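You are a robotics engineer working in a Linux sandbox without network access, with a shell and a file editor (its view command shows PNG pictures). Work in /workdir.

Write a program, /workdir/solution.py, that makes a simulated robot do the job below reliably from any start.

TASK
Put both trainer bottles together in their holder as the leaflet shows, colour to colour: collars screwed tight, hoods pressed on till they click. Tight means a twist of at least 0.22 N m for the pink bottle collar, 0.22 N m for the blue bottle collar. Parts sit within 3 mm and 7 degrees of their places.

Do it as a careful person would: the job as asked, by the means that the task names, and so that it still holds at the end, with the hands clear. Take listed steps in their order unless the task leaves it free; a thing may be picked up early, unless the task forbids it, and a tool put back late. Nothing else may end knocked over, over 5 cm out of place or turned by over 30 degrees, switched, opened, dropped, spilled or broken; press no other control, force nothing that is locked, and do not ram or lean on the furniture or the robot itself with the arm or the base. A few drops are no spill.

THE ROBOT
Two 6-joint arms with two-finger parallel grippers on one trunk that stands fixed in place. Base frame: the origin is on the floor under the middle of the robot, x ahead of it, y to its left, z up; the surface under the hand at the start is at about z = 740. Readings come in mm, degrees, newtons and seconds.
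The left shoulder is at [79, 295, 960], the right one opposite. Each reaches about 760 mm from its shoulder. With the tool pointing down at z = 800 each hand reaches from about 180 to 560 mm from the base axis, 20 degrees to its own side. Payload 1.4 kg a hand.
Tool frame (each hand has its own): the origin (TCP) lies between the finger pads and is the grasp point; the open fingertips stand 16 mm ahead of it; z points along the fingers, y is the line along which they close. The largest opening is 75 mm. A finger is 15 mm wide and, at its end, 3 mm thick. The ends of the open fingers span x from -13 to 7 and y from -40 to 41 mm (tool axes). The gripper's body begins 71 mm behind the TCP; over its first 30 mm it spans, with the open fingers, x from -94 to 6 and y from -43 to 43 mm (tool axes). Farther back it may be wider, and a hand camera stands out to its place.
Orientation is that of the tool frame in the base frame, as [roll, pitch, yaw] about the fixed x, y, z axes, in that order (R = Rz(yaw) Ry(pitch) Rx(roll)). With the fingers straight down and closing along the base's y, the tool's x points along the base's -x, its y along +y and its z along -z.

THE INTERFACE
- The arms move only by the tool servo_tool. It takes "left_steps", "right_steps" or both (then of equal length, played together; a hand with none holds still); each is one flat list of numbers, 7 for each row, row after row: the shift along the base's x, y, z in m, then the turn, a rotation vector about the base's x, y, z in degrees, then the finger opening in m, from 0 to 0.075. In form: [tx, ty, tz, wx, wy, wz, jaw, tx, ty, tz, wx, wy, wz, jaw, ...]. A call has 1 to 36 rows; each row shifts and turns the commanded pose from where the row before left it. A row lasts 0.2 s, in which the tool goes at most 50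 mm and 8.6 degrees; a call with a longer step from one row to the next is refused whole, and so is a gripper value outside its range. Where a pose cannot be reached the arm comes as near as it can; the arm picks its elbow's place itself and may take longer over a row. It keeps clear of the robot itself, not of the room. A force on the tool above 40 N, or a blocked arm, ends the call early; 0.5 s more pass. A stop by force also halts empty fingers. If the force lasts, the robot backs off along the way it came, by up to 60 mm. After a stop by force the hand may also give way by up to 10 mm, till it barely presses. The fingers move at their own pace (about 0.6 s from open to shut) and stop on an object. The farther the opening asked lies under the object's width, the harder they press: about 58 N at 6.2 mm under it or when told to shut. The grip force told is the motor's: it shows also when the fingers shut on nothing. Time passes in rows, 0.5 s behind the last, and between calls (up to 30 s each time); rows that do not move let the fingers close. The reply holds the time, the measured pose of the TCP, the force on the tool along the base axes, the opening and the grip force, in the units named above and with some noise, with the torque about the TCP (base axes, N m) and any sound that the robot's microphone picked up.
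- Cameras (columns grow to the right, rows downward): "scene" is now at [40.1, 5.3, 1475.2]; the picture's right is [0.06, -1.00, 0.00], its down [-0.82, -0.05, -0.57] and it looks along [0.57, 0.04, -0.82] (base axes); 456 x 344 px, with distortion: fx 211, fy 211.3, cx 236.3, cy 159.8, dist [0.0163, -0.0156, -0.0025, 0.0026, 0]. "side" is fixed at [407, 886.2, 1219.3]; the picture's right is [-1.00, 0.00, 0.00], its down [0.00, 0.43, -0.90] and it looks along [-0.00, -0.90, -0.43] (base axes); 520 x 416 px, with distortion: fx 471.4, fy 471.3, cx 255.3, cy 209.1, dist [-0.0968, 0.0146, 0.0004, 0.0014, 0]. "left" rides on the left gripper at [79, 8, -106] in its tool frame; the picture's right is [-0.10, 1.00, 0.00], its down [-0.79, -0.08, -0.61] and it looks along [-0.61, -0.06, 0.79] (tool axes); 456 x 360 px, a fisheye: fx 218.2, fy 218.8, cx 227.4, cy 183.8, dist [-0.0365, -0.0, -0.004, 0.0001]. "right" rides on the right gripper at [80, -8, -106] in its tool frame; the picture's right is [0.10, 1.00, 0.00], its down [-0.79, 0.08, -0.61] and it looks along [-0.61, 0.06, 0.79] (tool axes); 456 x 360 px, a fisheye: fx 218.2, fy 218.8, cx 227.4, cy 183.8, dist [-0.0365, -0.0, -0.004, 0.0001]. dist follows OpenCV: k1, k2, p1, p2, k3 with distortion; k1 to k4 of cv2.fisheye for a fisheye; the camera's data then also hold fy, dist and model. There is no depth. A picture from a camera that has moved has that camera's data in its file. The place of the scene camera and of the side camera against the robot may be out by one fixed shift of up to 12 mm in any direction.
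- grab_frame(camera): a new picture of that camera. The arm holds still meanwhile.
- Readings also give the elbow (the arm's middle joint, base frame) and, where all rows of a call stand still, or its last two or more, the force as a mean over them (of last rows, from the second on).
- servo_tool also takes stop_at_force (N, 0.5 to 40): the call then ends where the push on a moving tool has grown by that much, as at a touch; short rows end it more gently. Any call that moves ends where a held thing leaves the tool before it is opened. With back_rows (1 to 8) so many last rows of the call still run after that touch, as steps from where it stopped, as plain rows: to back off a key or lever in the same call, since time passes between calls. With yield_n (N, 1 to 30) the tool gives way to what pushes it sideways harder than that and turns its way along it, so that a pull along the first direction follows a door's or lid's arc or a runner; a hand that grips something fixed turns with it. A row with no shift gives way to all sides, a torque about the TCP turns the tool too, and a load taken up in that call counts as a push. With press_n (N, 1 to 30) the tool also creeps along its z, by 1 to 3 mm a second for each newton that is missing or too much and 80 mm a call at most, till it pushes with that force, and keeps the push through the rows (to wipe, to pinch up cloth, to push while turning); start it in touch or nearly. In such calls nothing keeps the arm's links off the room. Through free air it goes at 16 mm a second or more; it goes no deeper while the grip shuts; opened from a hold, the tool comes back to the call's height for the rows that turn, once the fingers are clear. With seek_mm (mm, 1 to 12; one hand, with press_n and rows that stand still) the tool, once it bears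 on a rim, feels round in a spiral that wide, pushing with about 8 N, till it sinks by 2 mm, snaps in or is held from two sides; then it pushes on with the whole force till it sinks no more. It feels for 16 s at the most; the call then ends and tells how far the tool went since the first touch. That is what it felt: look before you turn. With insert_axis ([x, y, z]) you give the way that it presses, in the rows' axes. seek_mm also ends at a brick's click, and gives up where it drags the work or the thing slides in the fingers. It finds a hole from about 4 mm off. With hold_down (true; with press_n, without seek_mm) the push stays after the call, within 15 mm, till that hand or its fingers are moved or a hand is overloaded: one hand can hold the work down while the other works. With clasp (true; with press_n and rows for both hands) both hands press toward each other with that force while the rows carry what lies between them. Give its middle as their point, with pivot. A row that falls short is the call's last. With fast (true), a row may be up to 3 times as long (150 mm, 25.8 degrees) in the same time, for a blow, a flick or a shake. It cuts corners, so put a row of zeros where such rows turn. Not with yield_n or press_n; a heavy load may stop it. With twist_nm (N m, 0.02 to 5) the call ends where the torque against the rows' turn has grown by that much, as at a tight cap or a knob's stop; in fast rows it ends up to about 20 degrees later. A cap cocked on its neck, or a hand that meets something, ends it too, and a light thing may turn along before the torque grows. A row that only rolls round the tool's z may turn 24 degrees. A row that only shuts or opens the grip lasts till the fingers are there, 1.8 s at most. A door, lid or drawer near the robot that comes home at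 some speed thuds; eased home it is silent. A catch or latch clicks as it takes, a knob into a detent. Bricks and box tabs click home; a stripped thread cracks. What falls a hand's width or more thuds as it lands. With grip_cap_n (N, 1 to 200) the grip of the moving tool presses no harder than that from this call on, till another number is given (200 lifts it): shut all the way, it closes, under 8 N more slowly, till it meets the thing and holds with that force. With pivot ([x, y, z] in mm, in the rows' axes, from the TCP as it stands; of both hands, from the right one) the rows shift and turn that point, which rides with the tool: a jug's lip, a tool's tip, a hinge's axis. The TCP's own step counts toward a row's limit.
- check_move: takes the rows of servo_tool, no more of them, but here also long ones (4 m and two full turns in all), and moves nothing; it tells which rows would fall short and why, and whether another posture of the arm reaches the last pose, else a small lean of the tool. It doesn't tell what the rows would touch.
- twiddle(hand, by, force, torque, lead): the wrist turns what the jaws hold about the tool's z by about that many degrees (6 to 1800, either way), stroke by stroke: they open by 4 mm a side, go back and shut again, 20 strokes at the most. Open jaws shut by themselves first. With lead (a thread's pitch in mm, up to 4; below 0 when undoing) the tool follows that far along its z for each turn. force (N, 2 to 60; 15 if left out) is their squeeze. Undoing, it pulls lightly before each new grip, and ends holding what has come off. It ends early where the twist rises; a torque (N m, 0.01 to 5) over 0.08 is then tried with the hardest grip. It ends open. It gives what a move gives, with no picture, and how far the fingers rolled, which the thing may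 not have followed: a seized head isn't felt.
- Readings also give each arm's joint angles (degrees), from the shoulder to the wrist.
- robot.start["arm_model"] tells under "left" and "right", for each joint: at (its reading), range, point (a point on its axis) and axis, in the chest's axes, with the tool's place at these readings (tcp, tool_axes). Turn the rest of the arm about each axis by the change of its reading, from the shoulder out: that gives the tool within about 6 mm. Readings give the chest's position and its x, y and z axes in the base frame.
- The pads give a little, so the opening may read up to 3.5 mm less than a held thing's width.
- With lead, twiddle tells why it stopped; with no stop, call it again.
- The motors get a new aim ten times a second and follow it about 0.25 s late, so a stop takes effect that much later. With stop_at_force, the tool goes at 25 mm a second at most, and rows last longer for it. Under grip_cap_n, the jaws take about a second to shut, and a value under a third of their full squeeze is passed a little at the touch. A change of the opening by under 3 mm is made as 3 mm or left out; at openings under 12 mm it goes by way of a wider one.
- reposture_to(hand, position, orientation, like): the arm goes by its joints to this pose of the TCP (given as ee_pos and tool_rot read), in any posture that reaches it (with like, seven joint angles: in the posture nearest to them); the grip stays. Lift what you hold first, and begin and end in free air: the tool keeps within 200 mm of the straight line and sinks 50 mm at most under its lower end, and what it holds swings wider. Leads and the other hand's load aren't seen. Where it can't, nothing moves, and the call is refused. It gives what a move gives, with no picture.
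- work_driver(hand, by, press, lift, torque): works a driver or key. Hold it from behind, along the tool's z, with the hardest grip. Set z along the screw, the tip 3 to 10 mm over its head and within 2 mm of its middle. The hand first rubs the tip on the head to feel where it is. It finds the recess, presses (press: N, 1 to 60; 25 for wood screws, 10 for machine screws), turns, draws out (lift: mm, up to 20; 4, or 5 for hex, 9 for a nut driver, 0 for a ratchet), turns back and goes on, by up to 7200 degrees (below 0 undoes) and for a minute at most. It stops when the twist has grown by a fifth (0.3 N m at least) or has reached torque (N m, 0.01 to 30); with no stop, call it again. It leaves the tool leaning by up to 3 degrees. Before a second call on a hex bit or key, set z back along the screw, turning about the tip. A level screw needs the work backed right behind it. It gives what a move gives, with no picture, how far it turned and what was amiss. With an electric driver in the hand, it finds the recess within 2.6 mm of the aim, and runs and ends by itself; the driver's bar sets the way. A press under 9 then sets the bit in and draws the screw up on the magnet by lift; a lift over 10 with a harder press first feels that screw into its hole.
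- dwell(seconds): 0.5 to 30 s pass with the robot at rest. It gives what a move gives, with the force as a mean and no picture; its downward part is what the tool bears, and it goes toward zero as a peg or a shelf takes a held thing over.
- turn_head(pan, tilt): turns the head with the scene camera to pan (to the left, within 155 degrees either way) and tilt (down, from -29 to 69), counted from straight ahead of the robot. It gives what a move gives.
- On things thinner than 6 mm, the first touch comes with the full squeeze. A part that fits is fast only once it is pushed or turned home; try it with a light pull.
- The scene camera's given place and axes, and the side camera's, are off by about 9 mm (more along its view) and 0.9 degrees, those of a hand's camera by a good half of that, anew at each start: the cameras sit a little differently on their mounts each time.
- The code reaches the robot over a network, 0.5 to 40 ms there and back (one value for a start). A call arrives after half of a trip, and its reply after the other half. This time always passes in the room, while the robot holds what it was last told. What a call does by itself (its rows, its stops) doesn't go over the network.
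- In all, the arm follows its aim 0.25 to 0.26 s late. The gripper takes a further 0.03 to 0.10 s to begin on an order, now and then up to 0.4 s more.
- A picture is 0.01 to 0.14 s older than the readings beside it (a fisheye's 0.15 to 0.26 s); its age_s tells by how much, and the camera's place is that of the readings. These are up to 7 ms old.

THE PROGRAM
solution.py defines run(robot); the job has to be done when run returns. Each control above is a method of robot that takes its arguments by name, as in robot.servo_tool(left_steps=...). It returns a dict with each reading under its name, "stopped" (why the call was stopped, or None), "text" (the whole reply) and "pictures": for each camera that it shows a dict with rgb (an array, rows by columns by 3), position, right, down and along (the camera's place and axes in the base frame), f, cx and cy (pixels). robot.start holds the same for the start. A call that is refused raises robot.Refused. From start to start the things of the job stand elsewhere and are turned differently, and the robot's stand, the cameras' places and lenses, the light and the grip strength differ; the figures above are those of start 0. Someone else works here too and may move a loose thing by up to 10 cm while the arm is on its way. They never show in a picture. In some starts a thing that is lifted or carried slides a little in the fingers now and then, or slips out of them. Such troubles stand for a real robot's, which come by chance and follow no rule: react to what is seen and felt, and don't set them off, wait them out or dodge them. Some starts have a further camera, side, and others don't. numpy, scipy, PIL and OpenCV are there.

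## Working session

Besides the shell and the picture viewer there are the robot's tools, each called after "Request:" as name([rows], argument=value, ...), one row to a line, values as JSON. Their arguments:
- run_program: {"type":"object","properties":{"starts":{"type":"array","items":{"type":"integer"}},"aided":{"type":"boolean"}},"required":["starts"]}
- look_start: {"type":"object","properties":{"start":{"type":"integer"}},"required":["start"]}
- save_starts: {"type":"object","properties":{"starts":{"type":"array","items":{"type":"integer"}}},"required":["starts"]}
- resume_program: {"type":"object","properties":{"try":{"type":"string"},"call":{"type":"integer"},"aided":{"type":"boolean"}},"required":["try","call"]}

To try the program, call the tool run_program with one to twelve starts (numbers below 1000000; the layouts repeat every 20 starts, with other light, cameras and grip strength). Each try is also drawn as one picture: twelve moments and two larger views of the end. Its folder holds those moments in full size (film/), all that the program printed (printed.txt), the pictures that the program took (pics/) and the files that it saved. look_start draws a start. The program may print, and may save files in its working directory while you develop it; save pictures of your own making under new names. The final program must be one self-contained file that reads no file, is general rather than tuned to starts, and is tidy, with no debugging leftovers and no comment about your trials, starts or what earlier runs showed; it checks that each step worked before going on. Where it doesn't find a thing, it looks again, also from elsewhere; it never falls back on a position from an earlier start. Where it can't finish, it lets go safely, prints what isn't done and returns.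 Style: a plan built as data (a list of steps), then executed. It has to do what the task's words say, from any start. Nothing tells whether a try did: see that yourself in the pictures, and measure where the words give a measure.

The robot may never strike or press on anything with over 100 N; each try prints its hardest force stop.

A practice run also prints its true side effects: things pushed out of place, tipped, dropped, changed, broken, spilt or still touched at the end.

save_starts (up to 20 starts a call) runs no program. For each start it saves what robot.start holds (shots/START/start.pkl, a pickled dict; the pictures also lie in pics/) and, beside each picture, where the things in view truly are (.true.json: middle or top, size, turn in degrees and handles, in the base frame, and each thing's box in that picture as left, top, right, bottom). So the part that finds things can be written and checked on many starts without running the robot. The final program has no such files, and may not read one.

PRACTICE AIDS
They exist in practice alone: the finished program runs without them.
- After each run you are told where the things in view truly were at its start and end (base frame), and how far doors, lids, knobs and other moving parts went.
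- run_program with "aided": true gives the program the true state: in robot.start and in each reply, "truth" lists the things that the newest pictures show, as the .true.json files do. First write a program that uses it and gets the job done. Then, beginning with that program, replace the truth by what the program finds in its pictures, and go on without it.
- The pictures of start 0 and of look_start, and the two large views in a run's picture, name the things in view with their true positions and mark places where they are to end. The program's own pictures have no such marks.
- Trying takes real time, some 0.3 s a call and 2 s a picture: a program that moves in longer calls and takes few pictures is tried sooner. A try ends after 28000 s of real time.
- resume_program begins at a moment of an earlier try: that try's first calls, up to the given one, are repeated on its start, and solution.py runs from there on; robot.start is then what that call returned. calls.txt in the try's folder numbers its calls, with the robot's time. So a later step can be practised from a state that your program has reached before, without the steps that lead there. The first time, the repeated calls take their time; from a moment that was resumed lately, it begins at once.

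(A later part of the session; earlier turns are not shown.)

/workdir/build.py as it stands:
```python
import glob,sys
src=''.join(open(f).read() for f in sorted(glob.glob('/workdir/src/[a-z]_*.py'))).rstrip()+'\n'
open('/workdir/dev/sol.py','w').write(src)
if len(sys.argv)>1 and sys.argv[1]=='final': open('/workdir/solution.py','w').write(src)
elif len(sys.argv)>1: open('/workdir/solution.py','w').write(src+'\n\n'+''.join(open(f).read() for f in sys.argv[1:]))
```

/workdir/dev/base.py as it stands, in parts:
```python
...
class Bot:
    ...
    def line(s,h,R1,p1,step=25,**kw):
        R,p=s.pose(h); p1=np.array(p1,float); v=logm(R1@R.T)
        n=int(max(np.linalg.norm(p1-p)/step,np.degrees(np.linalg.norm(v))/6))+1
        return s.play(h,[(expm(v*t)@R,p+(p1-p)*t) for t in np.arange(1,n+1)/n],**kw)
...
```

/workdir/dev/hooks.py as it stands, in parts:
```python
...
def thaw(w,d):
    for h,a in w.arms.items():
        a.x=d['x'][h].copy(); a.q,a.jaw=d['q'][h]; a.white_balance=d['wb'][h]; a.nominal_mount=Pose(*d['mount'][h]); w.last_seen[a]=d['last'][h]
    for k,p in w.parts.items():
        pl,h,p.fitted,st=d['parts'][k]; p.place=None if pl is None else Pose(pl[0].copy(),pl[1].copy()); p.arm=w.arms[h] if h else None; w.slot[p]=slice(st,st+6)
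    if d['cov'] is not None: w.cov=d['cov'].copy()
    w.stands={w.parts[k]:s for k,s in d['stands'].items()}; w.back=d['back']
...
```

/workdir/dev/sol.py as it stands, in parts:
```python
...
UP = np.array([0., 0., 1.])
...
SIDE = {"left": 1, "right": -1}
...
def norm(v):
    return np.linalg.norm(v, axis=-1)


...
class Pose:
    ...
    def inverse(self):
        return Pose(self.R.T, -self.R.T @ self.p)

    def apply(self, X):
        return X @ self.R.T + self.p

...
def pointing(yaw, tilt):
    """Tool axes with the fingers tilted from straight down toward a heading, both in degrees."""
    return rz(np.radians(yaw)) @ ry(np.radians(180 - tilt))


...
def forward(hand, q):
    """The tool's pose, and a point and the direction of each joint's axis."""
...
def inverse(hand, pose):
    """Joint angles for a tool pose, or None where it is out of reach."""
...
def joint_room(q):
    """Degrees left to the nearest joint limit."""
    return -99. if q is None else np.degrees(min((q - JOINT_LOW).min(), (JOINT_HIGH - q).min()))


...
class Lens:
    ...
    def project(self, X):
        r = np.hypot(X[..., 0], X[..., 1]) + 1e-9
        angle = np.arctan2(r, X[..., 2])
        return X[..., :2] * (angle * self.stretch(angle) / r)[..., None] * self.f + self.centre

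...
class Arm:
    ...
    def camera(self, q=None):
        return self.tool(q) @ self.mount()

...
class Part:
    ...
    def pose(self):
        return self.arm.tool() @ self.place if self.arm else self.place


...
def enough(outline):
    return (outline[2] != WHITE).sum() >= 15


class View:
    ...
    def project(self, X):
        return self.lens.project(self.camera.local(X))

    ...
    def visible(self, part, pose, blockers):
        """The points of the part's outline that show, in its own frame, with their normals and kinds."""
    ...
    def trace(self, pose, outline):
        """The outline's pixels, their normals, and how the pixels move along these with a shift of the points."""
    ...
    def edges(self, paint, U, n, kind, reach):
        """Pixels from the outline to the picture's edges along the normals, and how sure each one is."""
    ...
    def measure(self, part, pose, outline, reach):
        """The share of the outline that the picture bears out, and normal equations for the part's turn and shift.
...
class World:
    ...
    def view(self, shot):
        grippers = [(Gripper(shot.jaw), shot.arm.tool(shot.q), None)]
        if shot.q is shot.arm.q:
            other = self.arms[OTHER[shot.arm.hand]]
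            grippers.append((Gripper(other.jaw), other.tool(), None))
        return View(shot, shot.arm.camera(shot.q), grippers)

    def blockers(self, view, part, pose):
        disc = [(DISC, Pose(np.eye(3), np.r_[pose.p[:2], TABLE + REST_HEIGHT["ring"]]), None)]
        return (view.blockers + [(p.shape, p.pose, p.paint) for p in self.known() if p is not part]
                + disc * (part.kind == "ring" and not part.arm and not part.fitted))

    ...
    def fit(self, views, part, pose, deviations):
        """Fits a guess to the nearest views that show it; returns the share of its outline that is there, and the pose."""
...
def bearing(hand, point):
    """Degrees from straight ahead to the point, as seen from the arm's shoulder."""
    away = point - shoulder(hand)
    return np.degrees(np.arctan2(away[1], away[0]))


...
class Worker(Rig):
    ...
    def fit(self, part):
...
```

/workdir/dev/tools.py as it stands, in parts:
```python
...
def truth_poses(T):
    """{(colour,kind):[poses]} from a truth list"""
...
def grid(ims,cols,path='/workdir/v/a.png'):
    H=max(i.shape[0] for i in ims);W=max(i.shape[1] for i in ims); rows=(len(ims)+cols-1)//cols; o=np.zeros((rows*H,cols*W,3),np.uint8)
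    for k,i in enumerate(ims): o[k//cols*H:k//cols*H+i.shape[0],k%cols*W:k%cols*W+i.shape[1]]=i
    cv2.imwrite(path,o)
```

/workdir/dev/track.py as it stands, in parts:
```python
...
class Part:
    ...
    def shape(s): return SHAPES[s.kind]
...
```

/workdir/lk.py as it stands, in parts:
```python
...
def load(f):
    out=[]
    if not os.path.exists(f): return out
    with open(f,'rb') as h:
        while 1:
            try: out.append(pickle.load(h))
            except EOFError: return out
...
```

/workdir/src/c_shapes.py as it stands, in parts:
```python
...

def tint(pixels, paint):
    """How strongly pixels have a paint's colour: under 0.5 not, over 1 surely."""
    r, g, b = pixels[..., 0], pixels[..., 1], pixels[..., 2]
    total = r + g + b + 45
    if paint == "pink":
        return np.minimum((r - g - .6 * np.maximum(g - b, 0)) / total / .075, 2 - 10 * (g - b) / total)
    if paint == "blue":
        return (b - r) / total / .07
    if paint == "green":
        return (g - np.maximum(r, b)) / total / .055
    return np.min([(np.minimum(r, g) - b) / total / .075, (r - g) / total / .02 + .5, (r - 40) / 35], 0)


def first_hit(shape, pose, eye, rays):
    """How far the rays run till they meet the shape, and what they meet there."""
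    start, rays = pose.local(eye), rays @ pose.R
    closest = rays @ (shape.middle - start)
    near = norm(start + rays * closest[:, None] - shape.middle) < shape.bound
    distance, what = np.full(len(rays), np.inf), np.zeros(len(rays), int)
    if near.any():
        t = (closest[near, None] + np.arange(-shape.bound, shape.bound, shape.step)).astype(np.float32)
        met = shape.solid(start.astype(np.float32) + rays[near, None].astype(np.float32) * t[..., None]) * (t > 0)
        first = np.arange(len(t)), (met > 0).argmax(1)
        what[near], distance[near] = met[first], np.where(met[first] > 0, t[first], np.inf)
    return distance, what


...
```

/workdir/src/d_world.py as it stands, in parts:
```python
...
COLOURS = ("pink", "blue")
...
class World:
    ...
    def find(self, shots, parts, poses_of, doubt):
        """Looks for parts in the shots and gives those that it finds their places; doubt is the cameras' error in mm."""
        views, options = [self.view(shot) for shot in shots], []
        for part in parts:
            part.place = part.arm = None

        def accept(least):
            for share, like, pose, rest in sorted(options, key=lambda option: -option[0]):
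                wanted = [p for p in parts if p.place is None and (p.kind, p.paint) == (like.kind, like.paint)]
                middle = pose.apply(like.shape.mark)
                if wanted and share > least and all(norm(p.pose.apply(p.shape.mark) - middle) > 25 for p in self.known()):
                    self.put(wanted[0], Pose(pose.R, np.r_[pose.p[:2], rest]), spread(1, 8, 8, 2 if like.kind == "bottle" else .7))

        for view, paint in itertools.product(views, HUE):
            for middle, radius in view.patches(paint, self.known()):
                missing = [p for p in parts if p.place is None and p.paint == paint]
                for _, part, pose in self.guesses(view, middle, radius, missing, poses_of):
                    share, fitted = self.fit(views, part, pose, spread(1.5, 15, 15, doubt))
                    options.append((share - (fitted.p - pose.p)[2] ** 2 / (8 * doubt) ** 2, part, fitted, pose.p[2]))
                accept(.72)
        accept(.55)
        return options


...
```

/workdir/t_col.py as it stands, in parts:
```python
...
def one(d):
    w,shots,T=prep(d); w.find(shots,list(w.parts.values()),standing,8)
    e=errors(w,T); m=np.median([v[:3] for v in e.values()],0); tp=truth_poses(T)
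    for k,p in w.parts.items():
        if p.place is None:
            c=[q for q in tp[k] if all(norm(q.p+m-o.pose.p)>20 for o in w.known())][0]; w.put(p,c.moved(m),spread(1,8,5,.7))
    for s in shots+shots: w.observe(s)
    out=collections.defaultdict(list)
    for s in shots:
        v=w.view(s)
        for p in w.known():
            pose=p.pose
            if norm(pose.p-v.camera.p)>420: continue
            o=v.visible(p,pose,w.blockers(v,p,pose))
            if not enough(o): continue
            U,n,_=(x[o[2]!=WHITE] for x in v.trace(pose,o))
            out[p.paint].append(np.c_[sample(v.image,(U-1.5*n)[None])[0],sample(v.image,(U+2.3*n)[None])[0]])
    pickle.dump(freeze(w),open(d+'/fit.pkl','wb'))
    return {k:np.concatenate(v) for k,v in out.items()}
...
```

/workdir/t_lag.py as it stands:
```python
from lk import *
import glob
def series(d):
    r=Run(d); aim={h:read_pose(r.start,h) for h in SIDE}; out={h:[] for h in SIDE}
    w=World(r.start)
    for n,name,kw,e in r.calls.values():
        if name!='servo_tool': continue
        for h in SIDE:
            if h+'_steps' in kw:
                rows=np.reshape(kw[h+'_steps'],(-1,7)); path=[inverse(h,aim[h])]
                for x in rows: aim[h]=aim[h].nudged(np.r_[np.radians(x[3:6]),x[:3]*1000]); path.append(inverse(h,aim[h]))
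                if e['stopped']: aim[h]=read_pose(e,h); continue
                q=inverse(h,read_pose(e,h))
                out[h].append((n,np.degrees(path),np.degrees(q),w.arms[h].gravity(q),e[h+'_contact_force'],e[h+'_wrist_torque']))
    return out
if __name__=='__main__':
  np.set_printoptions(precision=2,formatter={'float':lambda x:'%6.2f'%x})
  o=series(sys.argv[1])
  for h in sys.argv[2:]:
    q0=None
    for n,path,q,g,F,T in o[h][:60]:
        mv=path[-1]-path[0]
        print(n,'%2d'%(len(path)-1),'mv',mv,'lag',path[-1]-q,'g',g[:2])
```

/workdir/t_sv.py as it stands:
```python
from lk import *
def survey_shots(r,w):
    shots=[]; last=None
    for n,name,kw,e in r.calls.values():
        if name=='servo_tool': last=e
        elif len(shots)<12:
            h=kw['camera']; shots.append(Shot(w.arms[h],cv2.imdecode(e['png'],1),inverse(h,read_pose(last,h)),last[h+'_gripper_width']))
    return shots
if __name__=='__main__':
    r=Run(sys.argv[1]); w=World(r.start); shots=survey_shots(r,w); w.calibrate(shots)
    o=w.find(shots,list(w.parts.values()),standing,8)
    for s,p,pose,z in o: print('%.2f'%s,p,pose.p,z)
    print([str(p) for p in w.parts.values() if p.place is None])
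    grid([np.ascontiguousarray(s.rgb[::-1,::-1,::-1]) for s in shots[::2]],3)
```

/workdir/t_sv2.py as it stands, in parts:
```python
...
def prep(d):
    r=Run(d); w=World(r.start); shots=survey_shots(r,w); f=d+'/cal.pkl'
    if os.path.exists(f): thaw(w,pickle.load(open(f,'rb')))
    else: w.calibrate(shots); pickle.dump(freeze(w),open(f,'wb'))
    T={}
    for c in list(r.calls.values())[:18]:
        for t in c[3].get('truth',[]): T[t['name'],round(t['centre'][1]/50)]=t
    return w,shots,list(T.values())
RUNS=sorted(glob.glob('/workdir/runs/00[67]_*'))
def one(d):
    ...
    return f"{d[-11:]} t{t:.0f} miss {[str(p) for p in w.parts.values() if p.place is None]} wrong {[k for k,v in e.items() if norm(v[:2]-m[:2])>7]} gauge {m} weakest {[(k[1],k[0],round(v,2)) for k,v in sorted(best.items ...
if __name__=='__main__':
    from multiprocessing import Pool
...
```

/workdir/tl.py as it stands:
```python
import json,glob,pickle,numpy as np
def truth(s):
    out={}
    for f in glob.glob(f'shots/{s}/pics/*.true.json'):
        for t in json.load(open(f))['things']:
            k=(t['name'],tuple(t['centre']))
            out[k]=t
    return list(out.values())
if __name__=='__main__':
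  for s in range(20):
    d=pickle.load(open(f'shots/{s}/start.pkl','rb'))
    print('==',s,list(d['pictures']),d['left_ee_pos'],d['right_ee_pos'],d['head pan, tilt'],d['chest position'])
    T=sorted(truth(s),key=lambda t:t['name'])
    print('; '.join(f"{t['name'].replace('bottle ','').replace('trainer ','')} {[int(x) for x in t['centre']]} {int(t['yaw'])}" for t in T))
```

View /workdir/v/a.png

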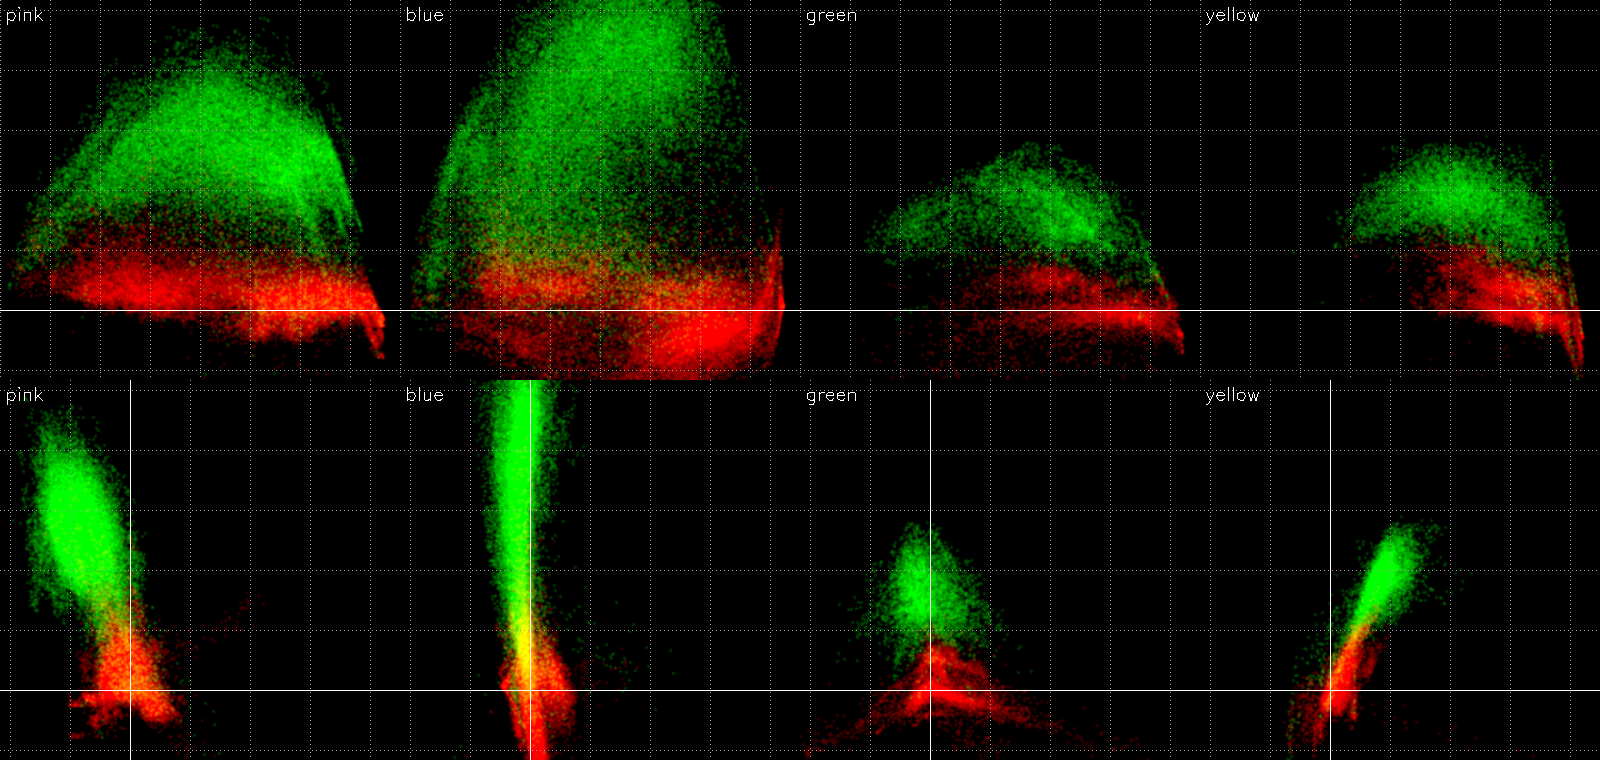

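```bash
cd /workdir && python3 - <<'E'
s=open('src/c_shapes.py').read()
a=s.index('def tint('); b=s.index('def first_hit')
s=s[:a]+'''def tint(pixels, paint):
    """How strongly pixels have a paint's colour: under 0.5 not, over 1 surely. Shade and glare both dull it."""
    r, g, b = pixels[..., 0], pixels[..., 1], pixels[..., 2]
    vivid = np.interp(r + g + b, [0, 280, 450, 765], [.2, 1, 1, .45]).astype(np.float32)
    if paint == "pink":
        return np.minimum((r - g - .8 * np.maximum(g - b, 0)) / vivid / 38, 2 - (g - b) / vivid / 12)
    if paint == "blue":
        return (b - r) / vivid / 33
    if paint == "green":
        return (g - np.maximum(r, b)) / vivid / 28
    return np.min([(np.minimum(r, g) - b) / vivid / 36, (r - g) / vivid / 8 + .5, (r - 40) / 35], 0)


'''+s[b:]
open('src/c_shapes.py','w').write(s)
E
python3 build.py; sed -i 's/>7\]/>12]/' t_sv2.py; time python3 t_sv2.py
```

```text
/006_start1 t3 miss [] wrong [] gauge [-4.6 -8.  -0. ] weakest [('pink', 'well', (0.73)), ('blue', 'bottle', (0.76)), ('blue', 'well', (0.76))] ghost 0.30 blue hood
006_start10 t4 miss [] wrong [] gauge [-18.3   2.1   0.1] weakest [('blue', 'bottle', (0.7)), ('pink', 'bottle', (0.74)), ('pink', 'hood', (0.83))] ghost 0.18 blue bottle
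006_start15 t3 miss [] wrong [] gauge [-8.8  5.5  0.1] weakest [('pink', 'bottle', (0.75)), ('blue', 'bottle', (0.76)), ('blue', 'hood', (0.8))] ghost 0.16 pink teat
/006_start2 t7 miss [] wrong [] gauge [-13.9  -2.3  -0. ] weakest [('yellow', 'teat', (0.55)), ('pink', 'bottle', (0.58)), ('blue', 'hood', (0.61))] ghost 0.27 pink collar
/006_start4 t3 miss [] wrong [] gauge [-8.1 -0.3 -0.1] weakest [('pink', 'bottle', (0.67)), ('blue', 'bottle', (0.76)), ('green', 'straw', (0.77))] ghost 0.35 pink bottle
007_start20 t3 miss [] wrong [] gauge [-8.6 -0.6  0.1] weakest [('pink', 'bottle', (0.76)), ('blue', 'bottle', (0.78)), ('pink', 'well', (0.8))] ghost 0.35 blue hood
007_start23 t4 miss [] wrong [] gauge [-17.1   3.3  -0.1] weakest [('green', 'straw', (0.7)), ('pink', 'bottle', (0.72)), ('yellow', 'teat', (0.73))] ghost 0.35 blue hood
007_start25 t2 miss [] wrong [] gauge [-4.2  1.7 -0.1] weakest [('pink', 'bottle', (0.75)), ('blue', 'bottle', (0.81)), ('pink', 'collar', (0.82))] ghost 0.55 blue hood
007_start26 t4 miss [] wrong [] gauge [ 6.3 -4.7  0.2] weakest [('blue', 'well', (0.7)), ('blue', 'bottle', (0.79)), ('pink', 'bottle', (0.82))] ghost 0.24 blue well
007_start27 t2 miss [] wrong [] gauge [-5.8  0.9 -0. ] weakest [('pink', 'bottle', (0.77)), ('green', 'straw', (0.79)), ('blue', 'bottle', (0.83))] ghost 0.23 blue bottle
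007_start28 t3 miss [] wrong [] gauge [ 2.4 -1.9 -0. ] weakest [('blue', 'bottle', (0.8)), ('pink', 'bottle', (0.8)), ('yellow', 'teat', (0.87))] ghost 0.41 blue hood
007_start31 t2 miss [] wrong [] gauge [-15.3  -4.3   0.1] weakest [('pink', 'bottle', (0.76)), ('blue', 'bottle', (0.78)), ('green', 'straw', (0.83))] ghost 0.18 pink well
007_start32 t2 miss [] wrong [] gauge [-7.2 -6.1  0.1] weakest [('pink', 'bottle', (0.77)), ('blue', 'bottle', (0.81)), ('blue', 'hood', (0.83))] ghost 0.22 pink well
007_start33 t2 miss [] wrong [] gauge [ 5.9 -2.5  0.1] weakest [('blue', 'bottle', (0.74)), ('pink', 'bottle', (0.76)), ('blue', 'well', (0.84))] ghost 0.23 blue bottle
007_start36 t3 miss [] wrong [] gauge [ 3.2 -5.8  0. ] weakest [('pink', 'well', (0.72)), ('blue', 'well', (0.75)), ('blue', 'bottle', (0.77))] ghost 0.30 pink well
007_start37 t2 miss [] wrong [] gauge [-11.1  -2.   -0.2] weakest [('pink', 'bottle', (0.75)), ('blue', 'bottle', (0.76)), ('pink', 'hood', (0.79))] ghost 0.17 pink bottle
007_start38 t3 miss [] wrong [] gauge [-4.9  2.2  0.1] weakest [('pink', 'collar', (0.73)), ('pink', 'bottle', (0.76)), ('yellow', 'teat', (0.77))] ghost 0.23 blue well
real	0m48.544s
user	1m33.672s
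sys	0m0.654s
```

```bash
cd /workdir && cat > t_zoom.py <<'E'
from t_sv2 import *
def crop(w,s,p,R=32,sc=5):
    v=w.view(s); pose=p.pose; c=v.project(pose.apply(p.shape.middle)); o=v.visible(p,pose,w.blockers(v,p,pose))
    if not enough(o) or norm(pose.p-v.camera.p)>480: return None
    sup=v.measure(p,pose,o,2)[0]; x0,y0=np.round(c-R).astype(int); M=np.array([[sc,0,-x0*sc+sc/2-.5],[0,sc,-y0*sc+sc/2-.5]],float)
    im=cv2.warpAffine(np.clip(v.image,0,255).astype(np.uint8)[:,:,::-1],M,(2*R*sc,2*R*sc),flags=cv2.INTER_CUBIC)
    U,n,_=v.trace(pose,o); off,k=v.edges(p.paint,U,n,o[2],2)
    for u,m,d,kk in zip(U,n,off,k):
        f=lambda u:tuple(np.round(M@np.r_[u,1]).astype(int))
        cv2.circle(im,f(u),2,(0,0,0) if kk>.5 else (0,128,255) if kk>.15 else (0,255,255),-1)
        if kk>.15: cv2.line(im,f(u),f(u+m*d),(0,0,255),1)
    im=np.ascontiguousarray(im[::-1,::-1]); cv2.putText(im,f'{s.arm.hand[0]} {sup:.2f} {norm(pose.p-v.camera.p):.0f}',(5,20),0,.6,(255,0,0),2); return im
if __name__=='__main__':
    ims=[]
    for a in sys.argv[1:]:
        d,c,k=a.split(':'); d='/workdir/runs/'+d; w,shots,T=prep(d); thaw(w,pickle.load(open(d+'/fit.pkl','rb'))); p=w.parts[c,k]
        shots.sort(key=lambda s:norm(s.arm.camera(s.q).p-p.pose.p))
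        ims+=[i for i in (crop(w,s,p) for s in shots) if i is not None][:5]
    grid(ims,5)
E
python3 t_zoom.py 006_start2:pink:teat 006_start2:blue:teat 006_start2:pink:bottle 006_start2:blue:hood
```

```text
(no output)
```

View /workdir/v/a.png

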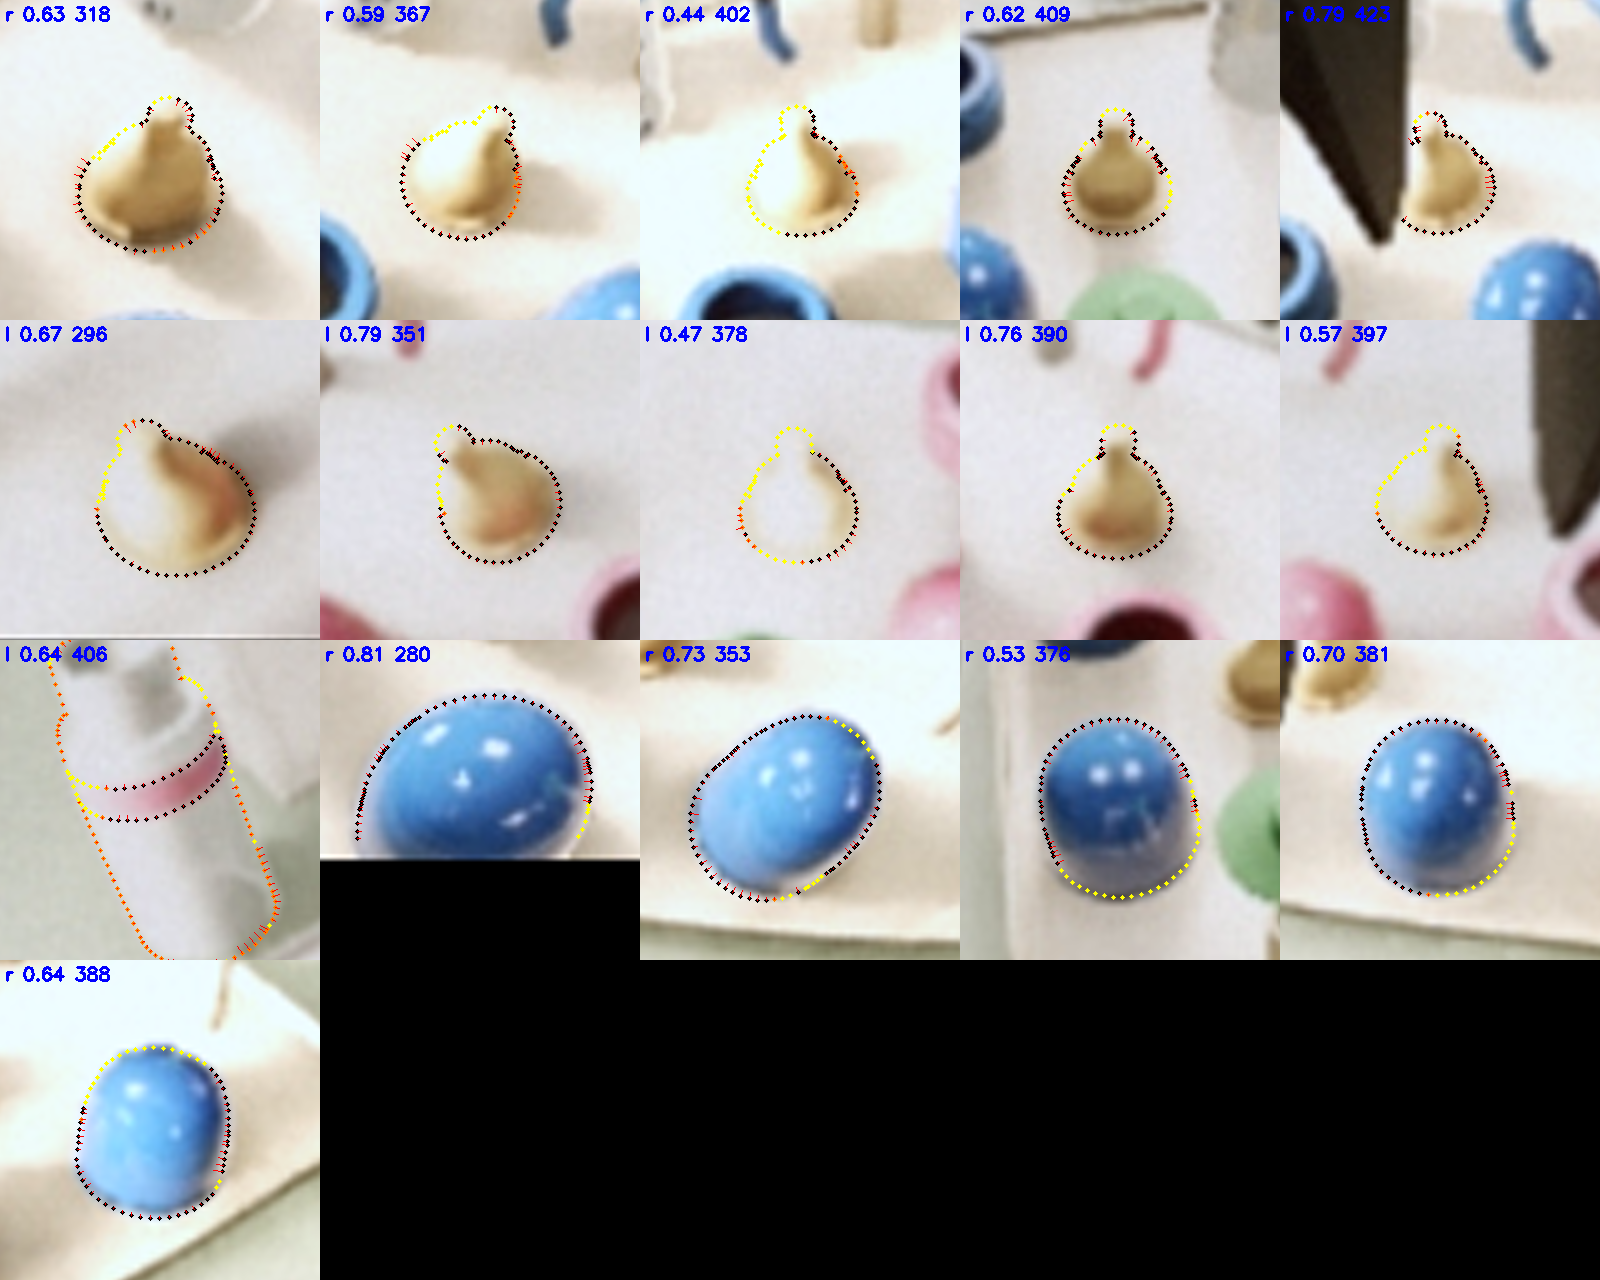

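```bash
cd /workdir && sed -i 's/accept(.55)/accept(.45)/' src/d_world.py && python3 build.py && cat > t_scr.py <<'E'
import sys; sys.path.insert(0,'dev')
from tools import *
import tl
for n in range(20):
    tp=truth_poses(tl.truth(n)); line=f'{n:2d}'
    for c in COLOURS:
        p=tp[c,'well'][0].p+UP*(8+96.5+21); line+=f' | {c[0]} {p[0]:.0f},{p[1]:4.0f}'
        for h in SIDE:
            for tilt in range(0,71,5):
                ok=[y for y in range(-150,151,5) if min(joint_room(inverse(h,Pose(pointing(bearing(h,p)+y,tilt),p+UP*d))) for d in (0,12))>4]
                if len(ok)>12: break
            line+=f' {h[0]} t{tilt:2d} {(len(ok)-1)*5:3d}'
    print(line)
E
python3 t_scr.py
```

```text
 0 | p 472, 134 l t 0 230 r t35  60 | b 490,   6 l t15  70 r t20 110
 1 | p 388, 121 l t 0 240 r t20  90 | b 484,  35 l t10 180 r t20  60
 2 | p 548, -57 l t40  80 r t25 100 | b 520,  71 l t15 120 r t35  70
 3 | p 358,  92 l t 0 240 r t 0  75 | b 470,  27 l t 0  75 r t20 120
 4 | p 235,  41 l t 0 240 r t 0 240 | b 365,  45 l t 0 230 r t 0 195
 5 | p 457, -38 l t15  70 r t 0 125 | b 513,-154 l t50  70 r t 0 125
 6 | p 496,  59 l t 5  75 r t30  90 | b 366,  45 l t 0 230 r t 0 195
 7 | p 377,  -6 l t 0 230 r t 0 230 | b 263,  58 l t 0 240 r t 0 230
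 8 | p 509, -60 l t30  70 r t15 150 | b 389, -12 l t 0 230 r t 0 230
 9 | p 437,  85 l t 0 230 r t20  70 | b 539, 165 l t 5  75 r t55  60
10 | p 399, 114 l t 0 230 r t20  90 | b 389, -16 l t 0 230 r t 0 230
11 | p 339,-110 l t 0  65 r t 0 240 | b 435, -24 l t 0  65 r t 0 165
12 | p 512,  56 l t15 120 r t30  70 | b 390, 100 l t 0 230 r t15  90
13 | p 414,  97 l t 0 230 r t20 100 | b 286, 121 l t 0 240 r t 0 115
14 | p 306,  -8 l t 0 230 r t 0 240 | b 430,  30 l t 0 230 r t 0  65
15 | p 468,   5 l t10 160 r t15 150 | b 338,  -5 l t 0 230 r t 0 230
16 | p 419,  61 l t 0 230 r t15 150 | b 549,  67 l t20  60 r t40  70
17 | p 278,  22 l t 0 240 r t 0 230 | b 376, -64 l t 0 105 r t 0 230
18 | p 487,-128 l t40  80 r t 0 205 | b 471,   2 l t15 150 r t15 150
19 | p 276, 124 l t 0 240 r t 0 125 | b 350,  18 l t 0 230 r t 0 230
```

```bash
cd /workdir && cat > t_k.py <<'E'
from t_lag import *
np.set_printoptions(precision=2,formatter={'float':lambda x:'%6.2f'%x})
for d in sys.argv[1:]:
    o=series(d)
    for h in SIDE:
        A=[];B=[]
        for n,path,q,g,F,T in o[h]:
            tool,pts,ax=forward(h,np.radians(q)); F=np.array(F); tau=(ax*(np.cross((tool.p-pts)/1000,F)+T)).sum(1)
            A.append(tau);B.append(path[-1]-q)
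        A=np.array(A);B=np.array(B)
        if len(A)>15: print(d[-8:],h,len(A),'deg/Nm',np.array([np.polyfit(A[:,k],B[:,k],1)[0] for k in range(6)]),'corr',np.array([np.corrcoef(A[:,k],B[:,k])[0,1] for k in range(6)]),'sd tau',A.std(0))
E
python3 t_k.py runs/006_start{1,4,10,15}
```

```text
6_start1 left 75 deg/Nm [ -0.05  -0.16  -0.04  -0.16  -0.01  -0.28] corr [ -0.10  -0.49  -0.12  -0.19  -0.00  -0.08] sd tau [  0.21   0.82   0.86   0.44   0.09   0.05]
6_start1 right 63 deg/Nm [  0.09   0.01  -0.06   0.16  -0.75  -0.17] corr [  0.19   0.01  -0.08   0.25  -0.32  -0.06] sd tau [  0.31   0.53   0.90   0.77   0.12   0.09]
6_start4 left 28 deg/Nm [  0.01  -0.10  -0.19  -0.65   0.12   0.01] corr [  0.01  -0.52  -0.45  -0.38   0.03   0.00] sd tau [  0.15   1.15   0.80   0.35   0.08   0.04]
_start10 left 28 deg/Nm [ -0.05  -0.14   0.02  -0.18  -0.31   0.37] corr [ -0.07  -0.54   0.05  -0.21  -0.16   0.07] sd tau [  0.19   1.04   0.75   0.38   0.09   0.04]
_start10 right 30 deg/Nm [  0.03  -0.31   0.21  -0.11  -0.07  -1.56] corr [  0.06  -0.57   0.35  -0.16  -0.03  -0.40] sd tau [  0.22   0.57   0.77   0.51   0.08   0.06]
_start15 left 25 deg/Nm [ -0.06   0.03  -0.08   0.06   0.10  -0.06] corr [ -0.11   0.06  -0.17   0.10   0.04  -0.01] sd tau [  0.19   0.44   0.76   0.54   0.08   0.05]
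```

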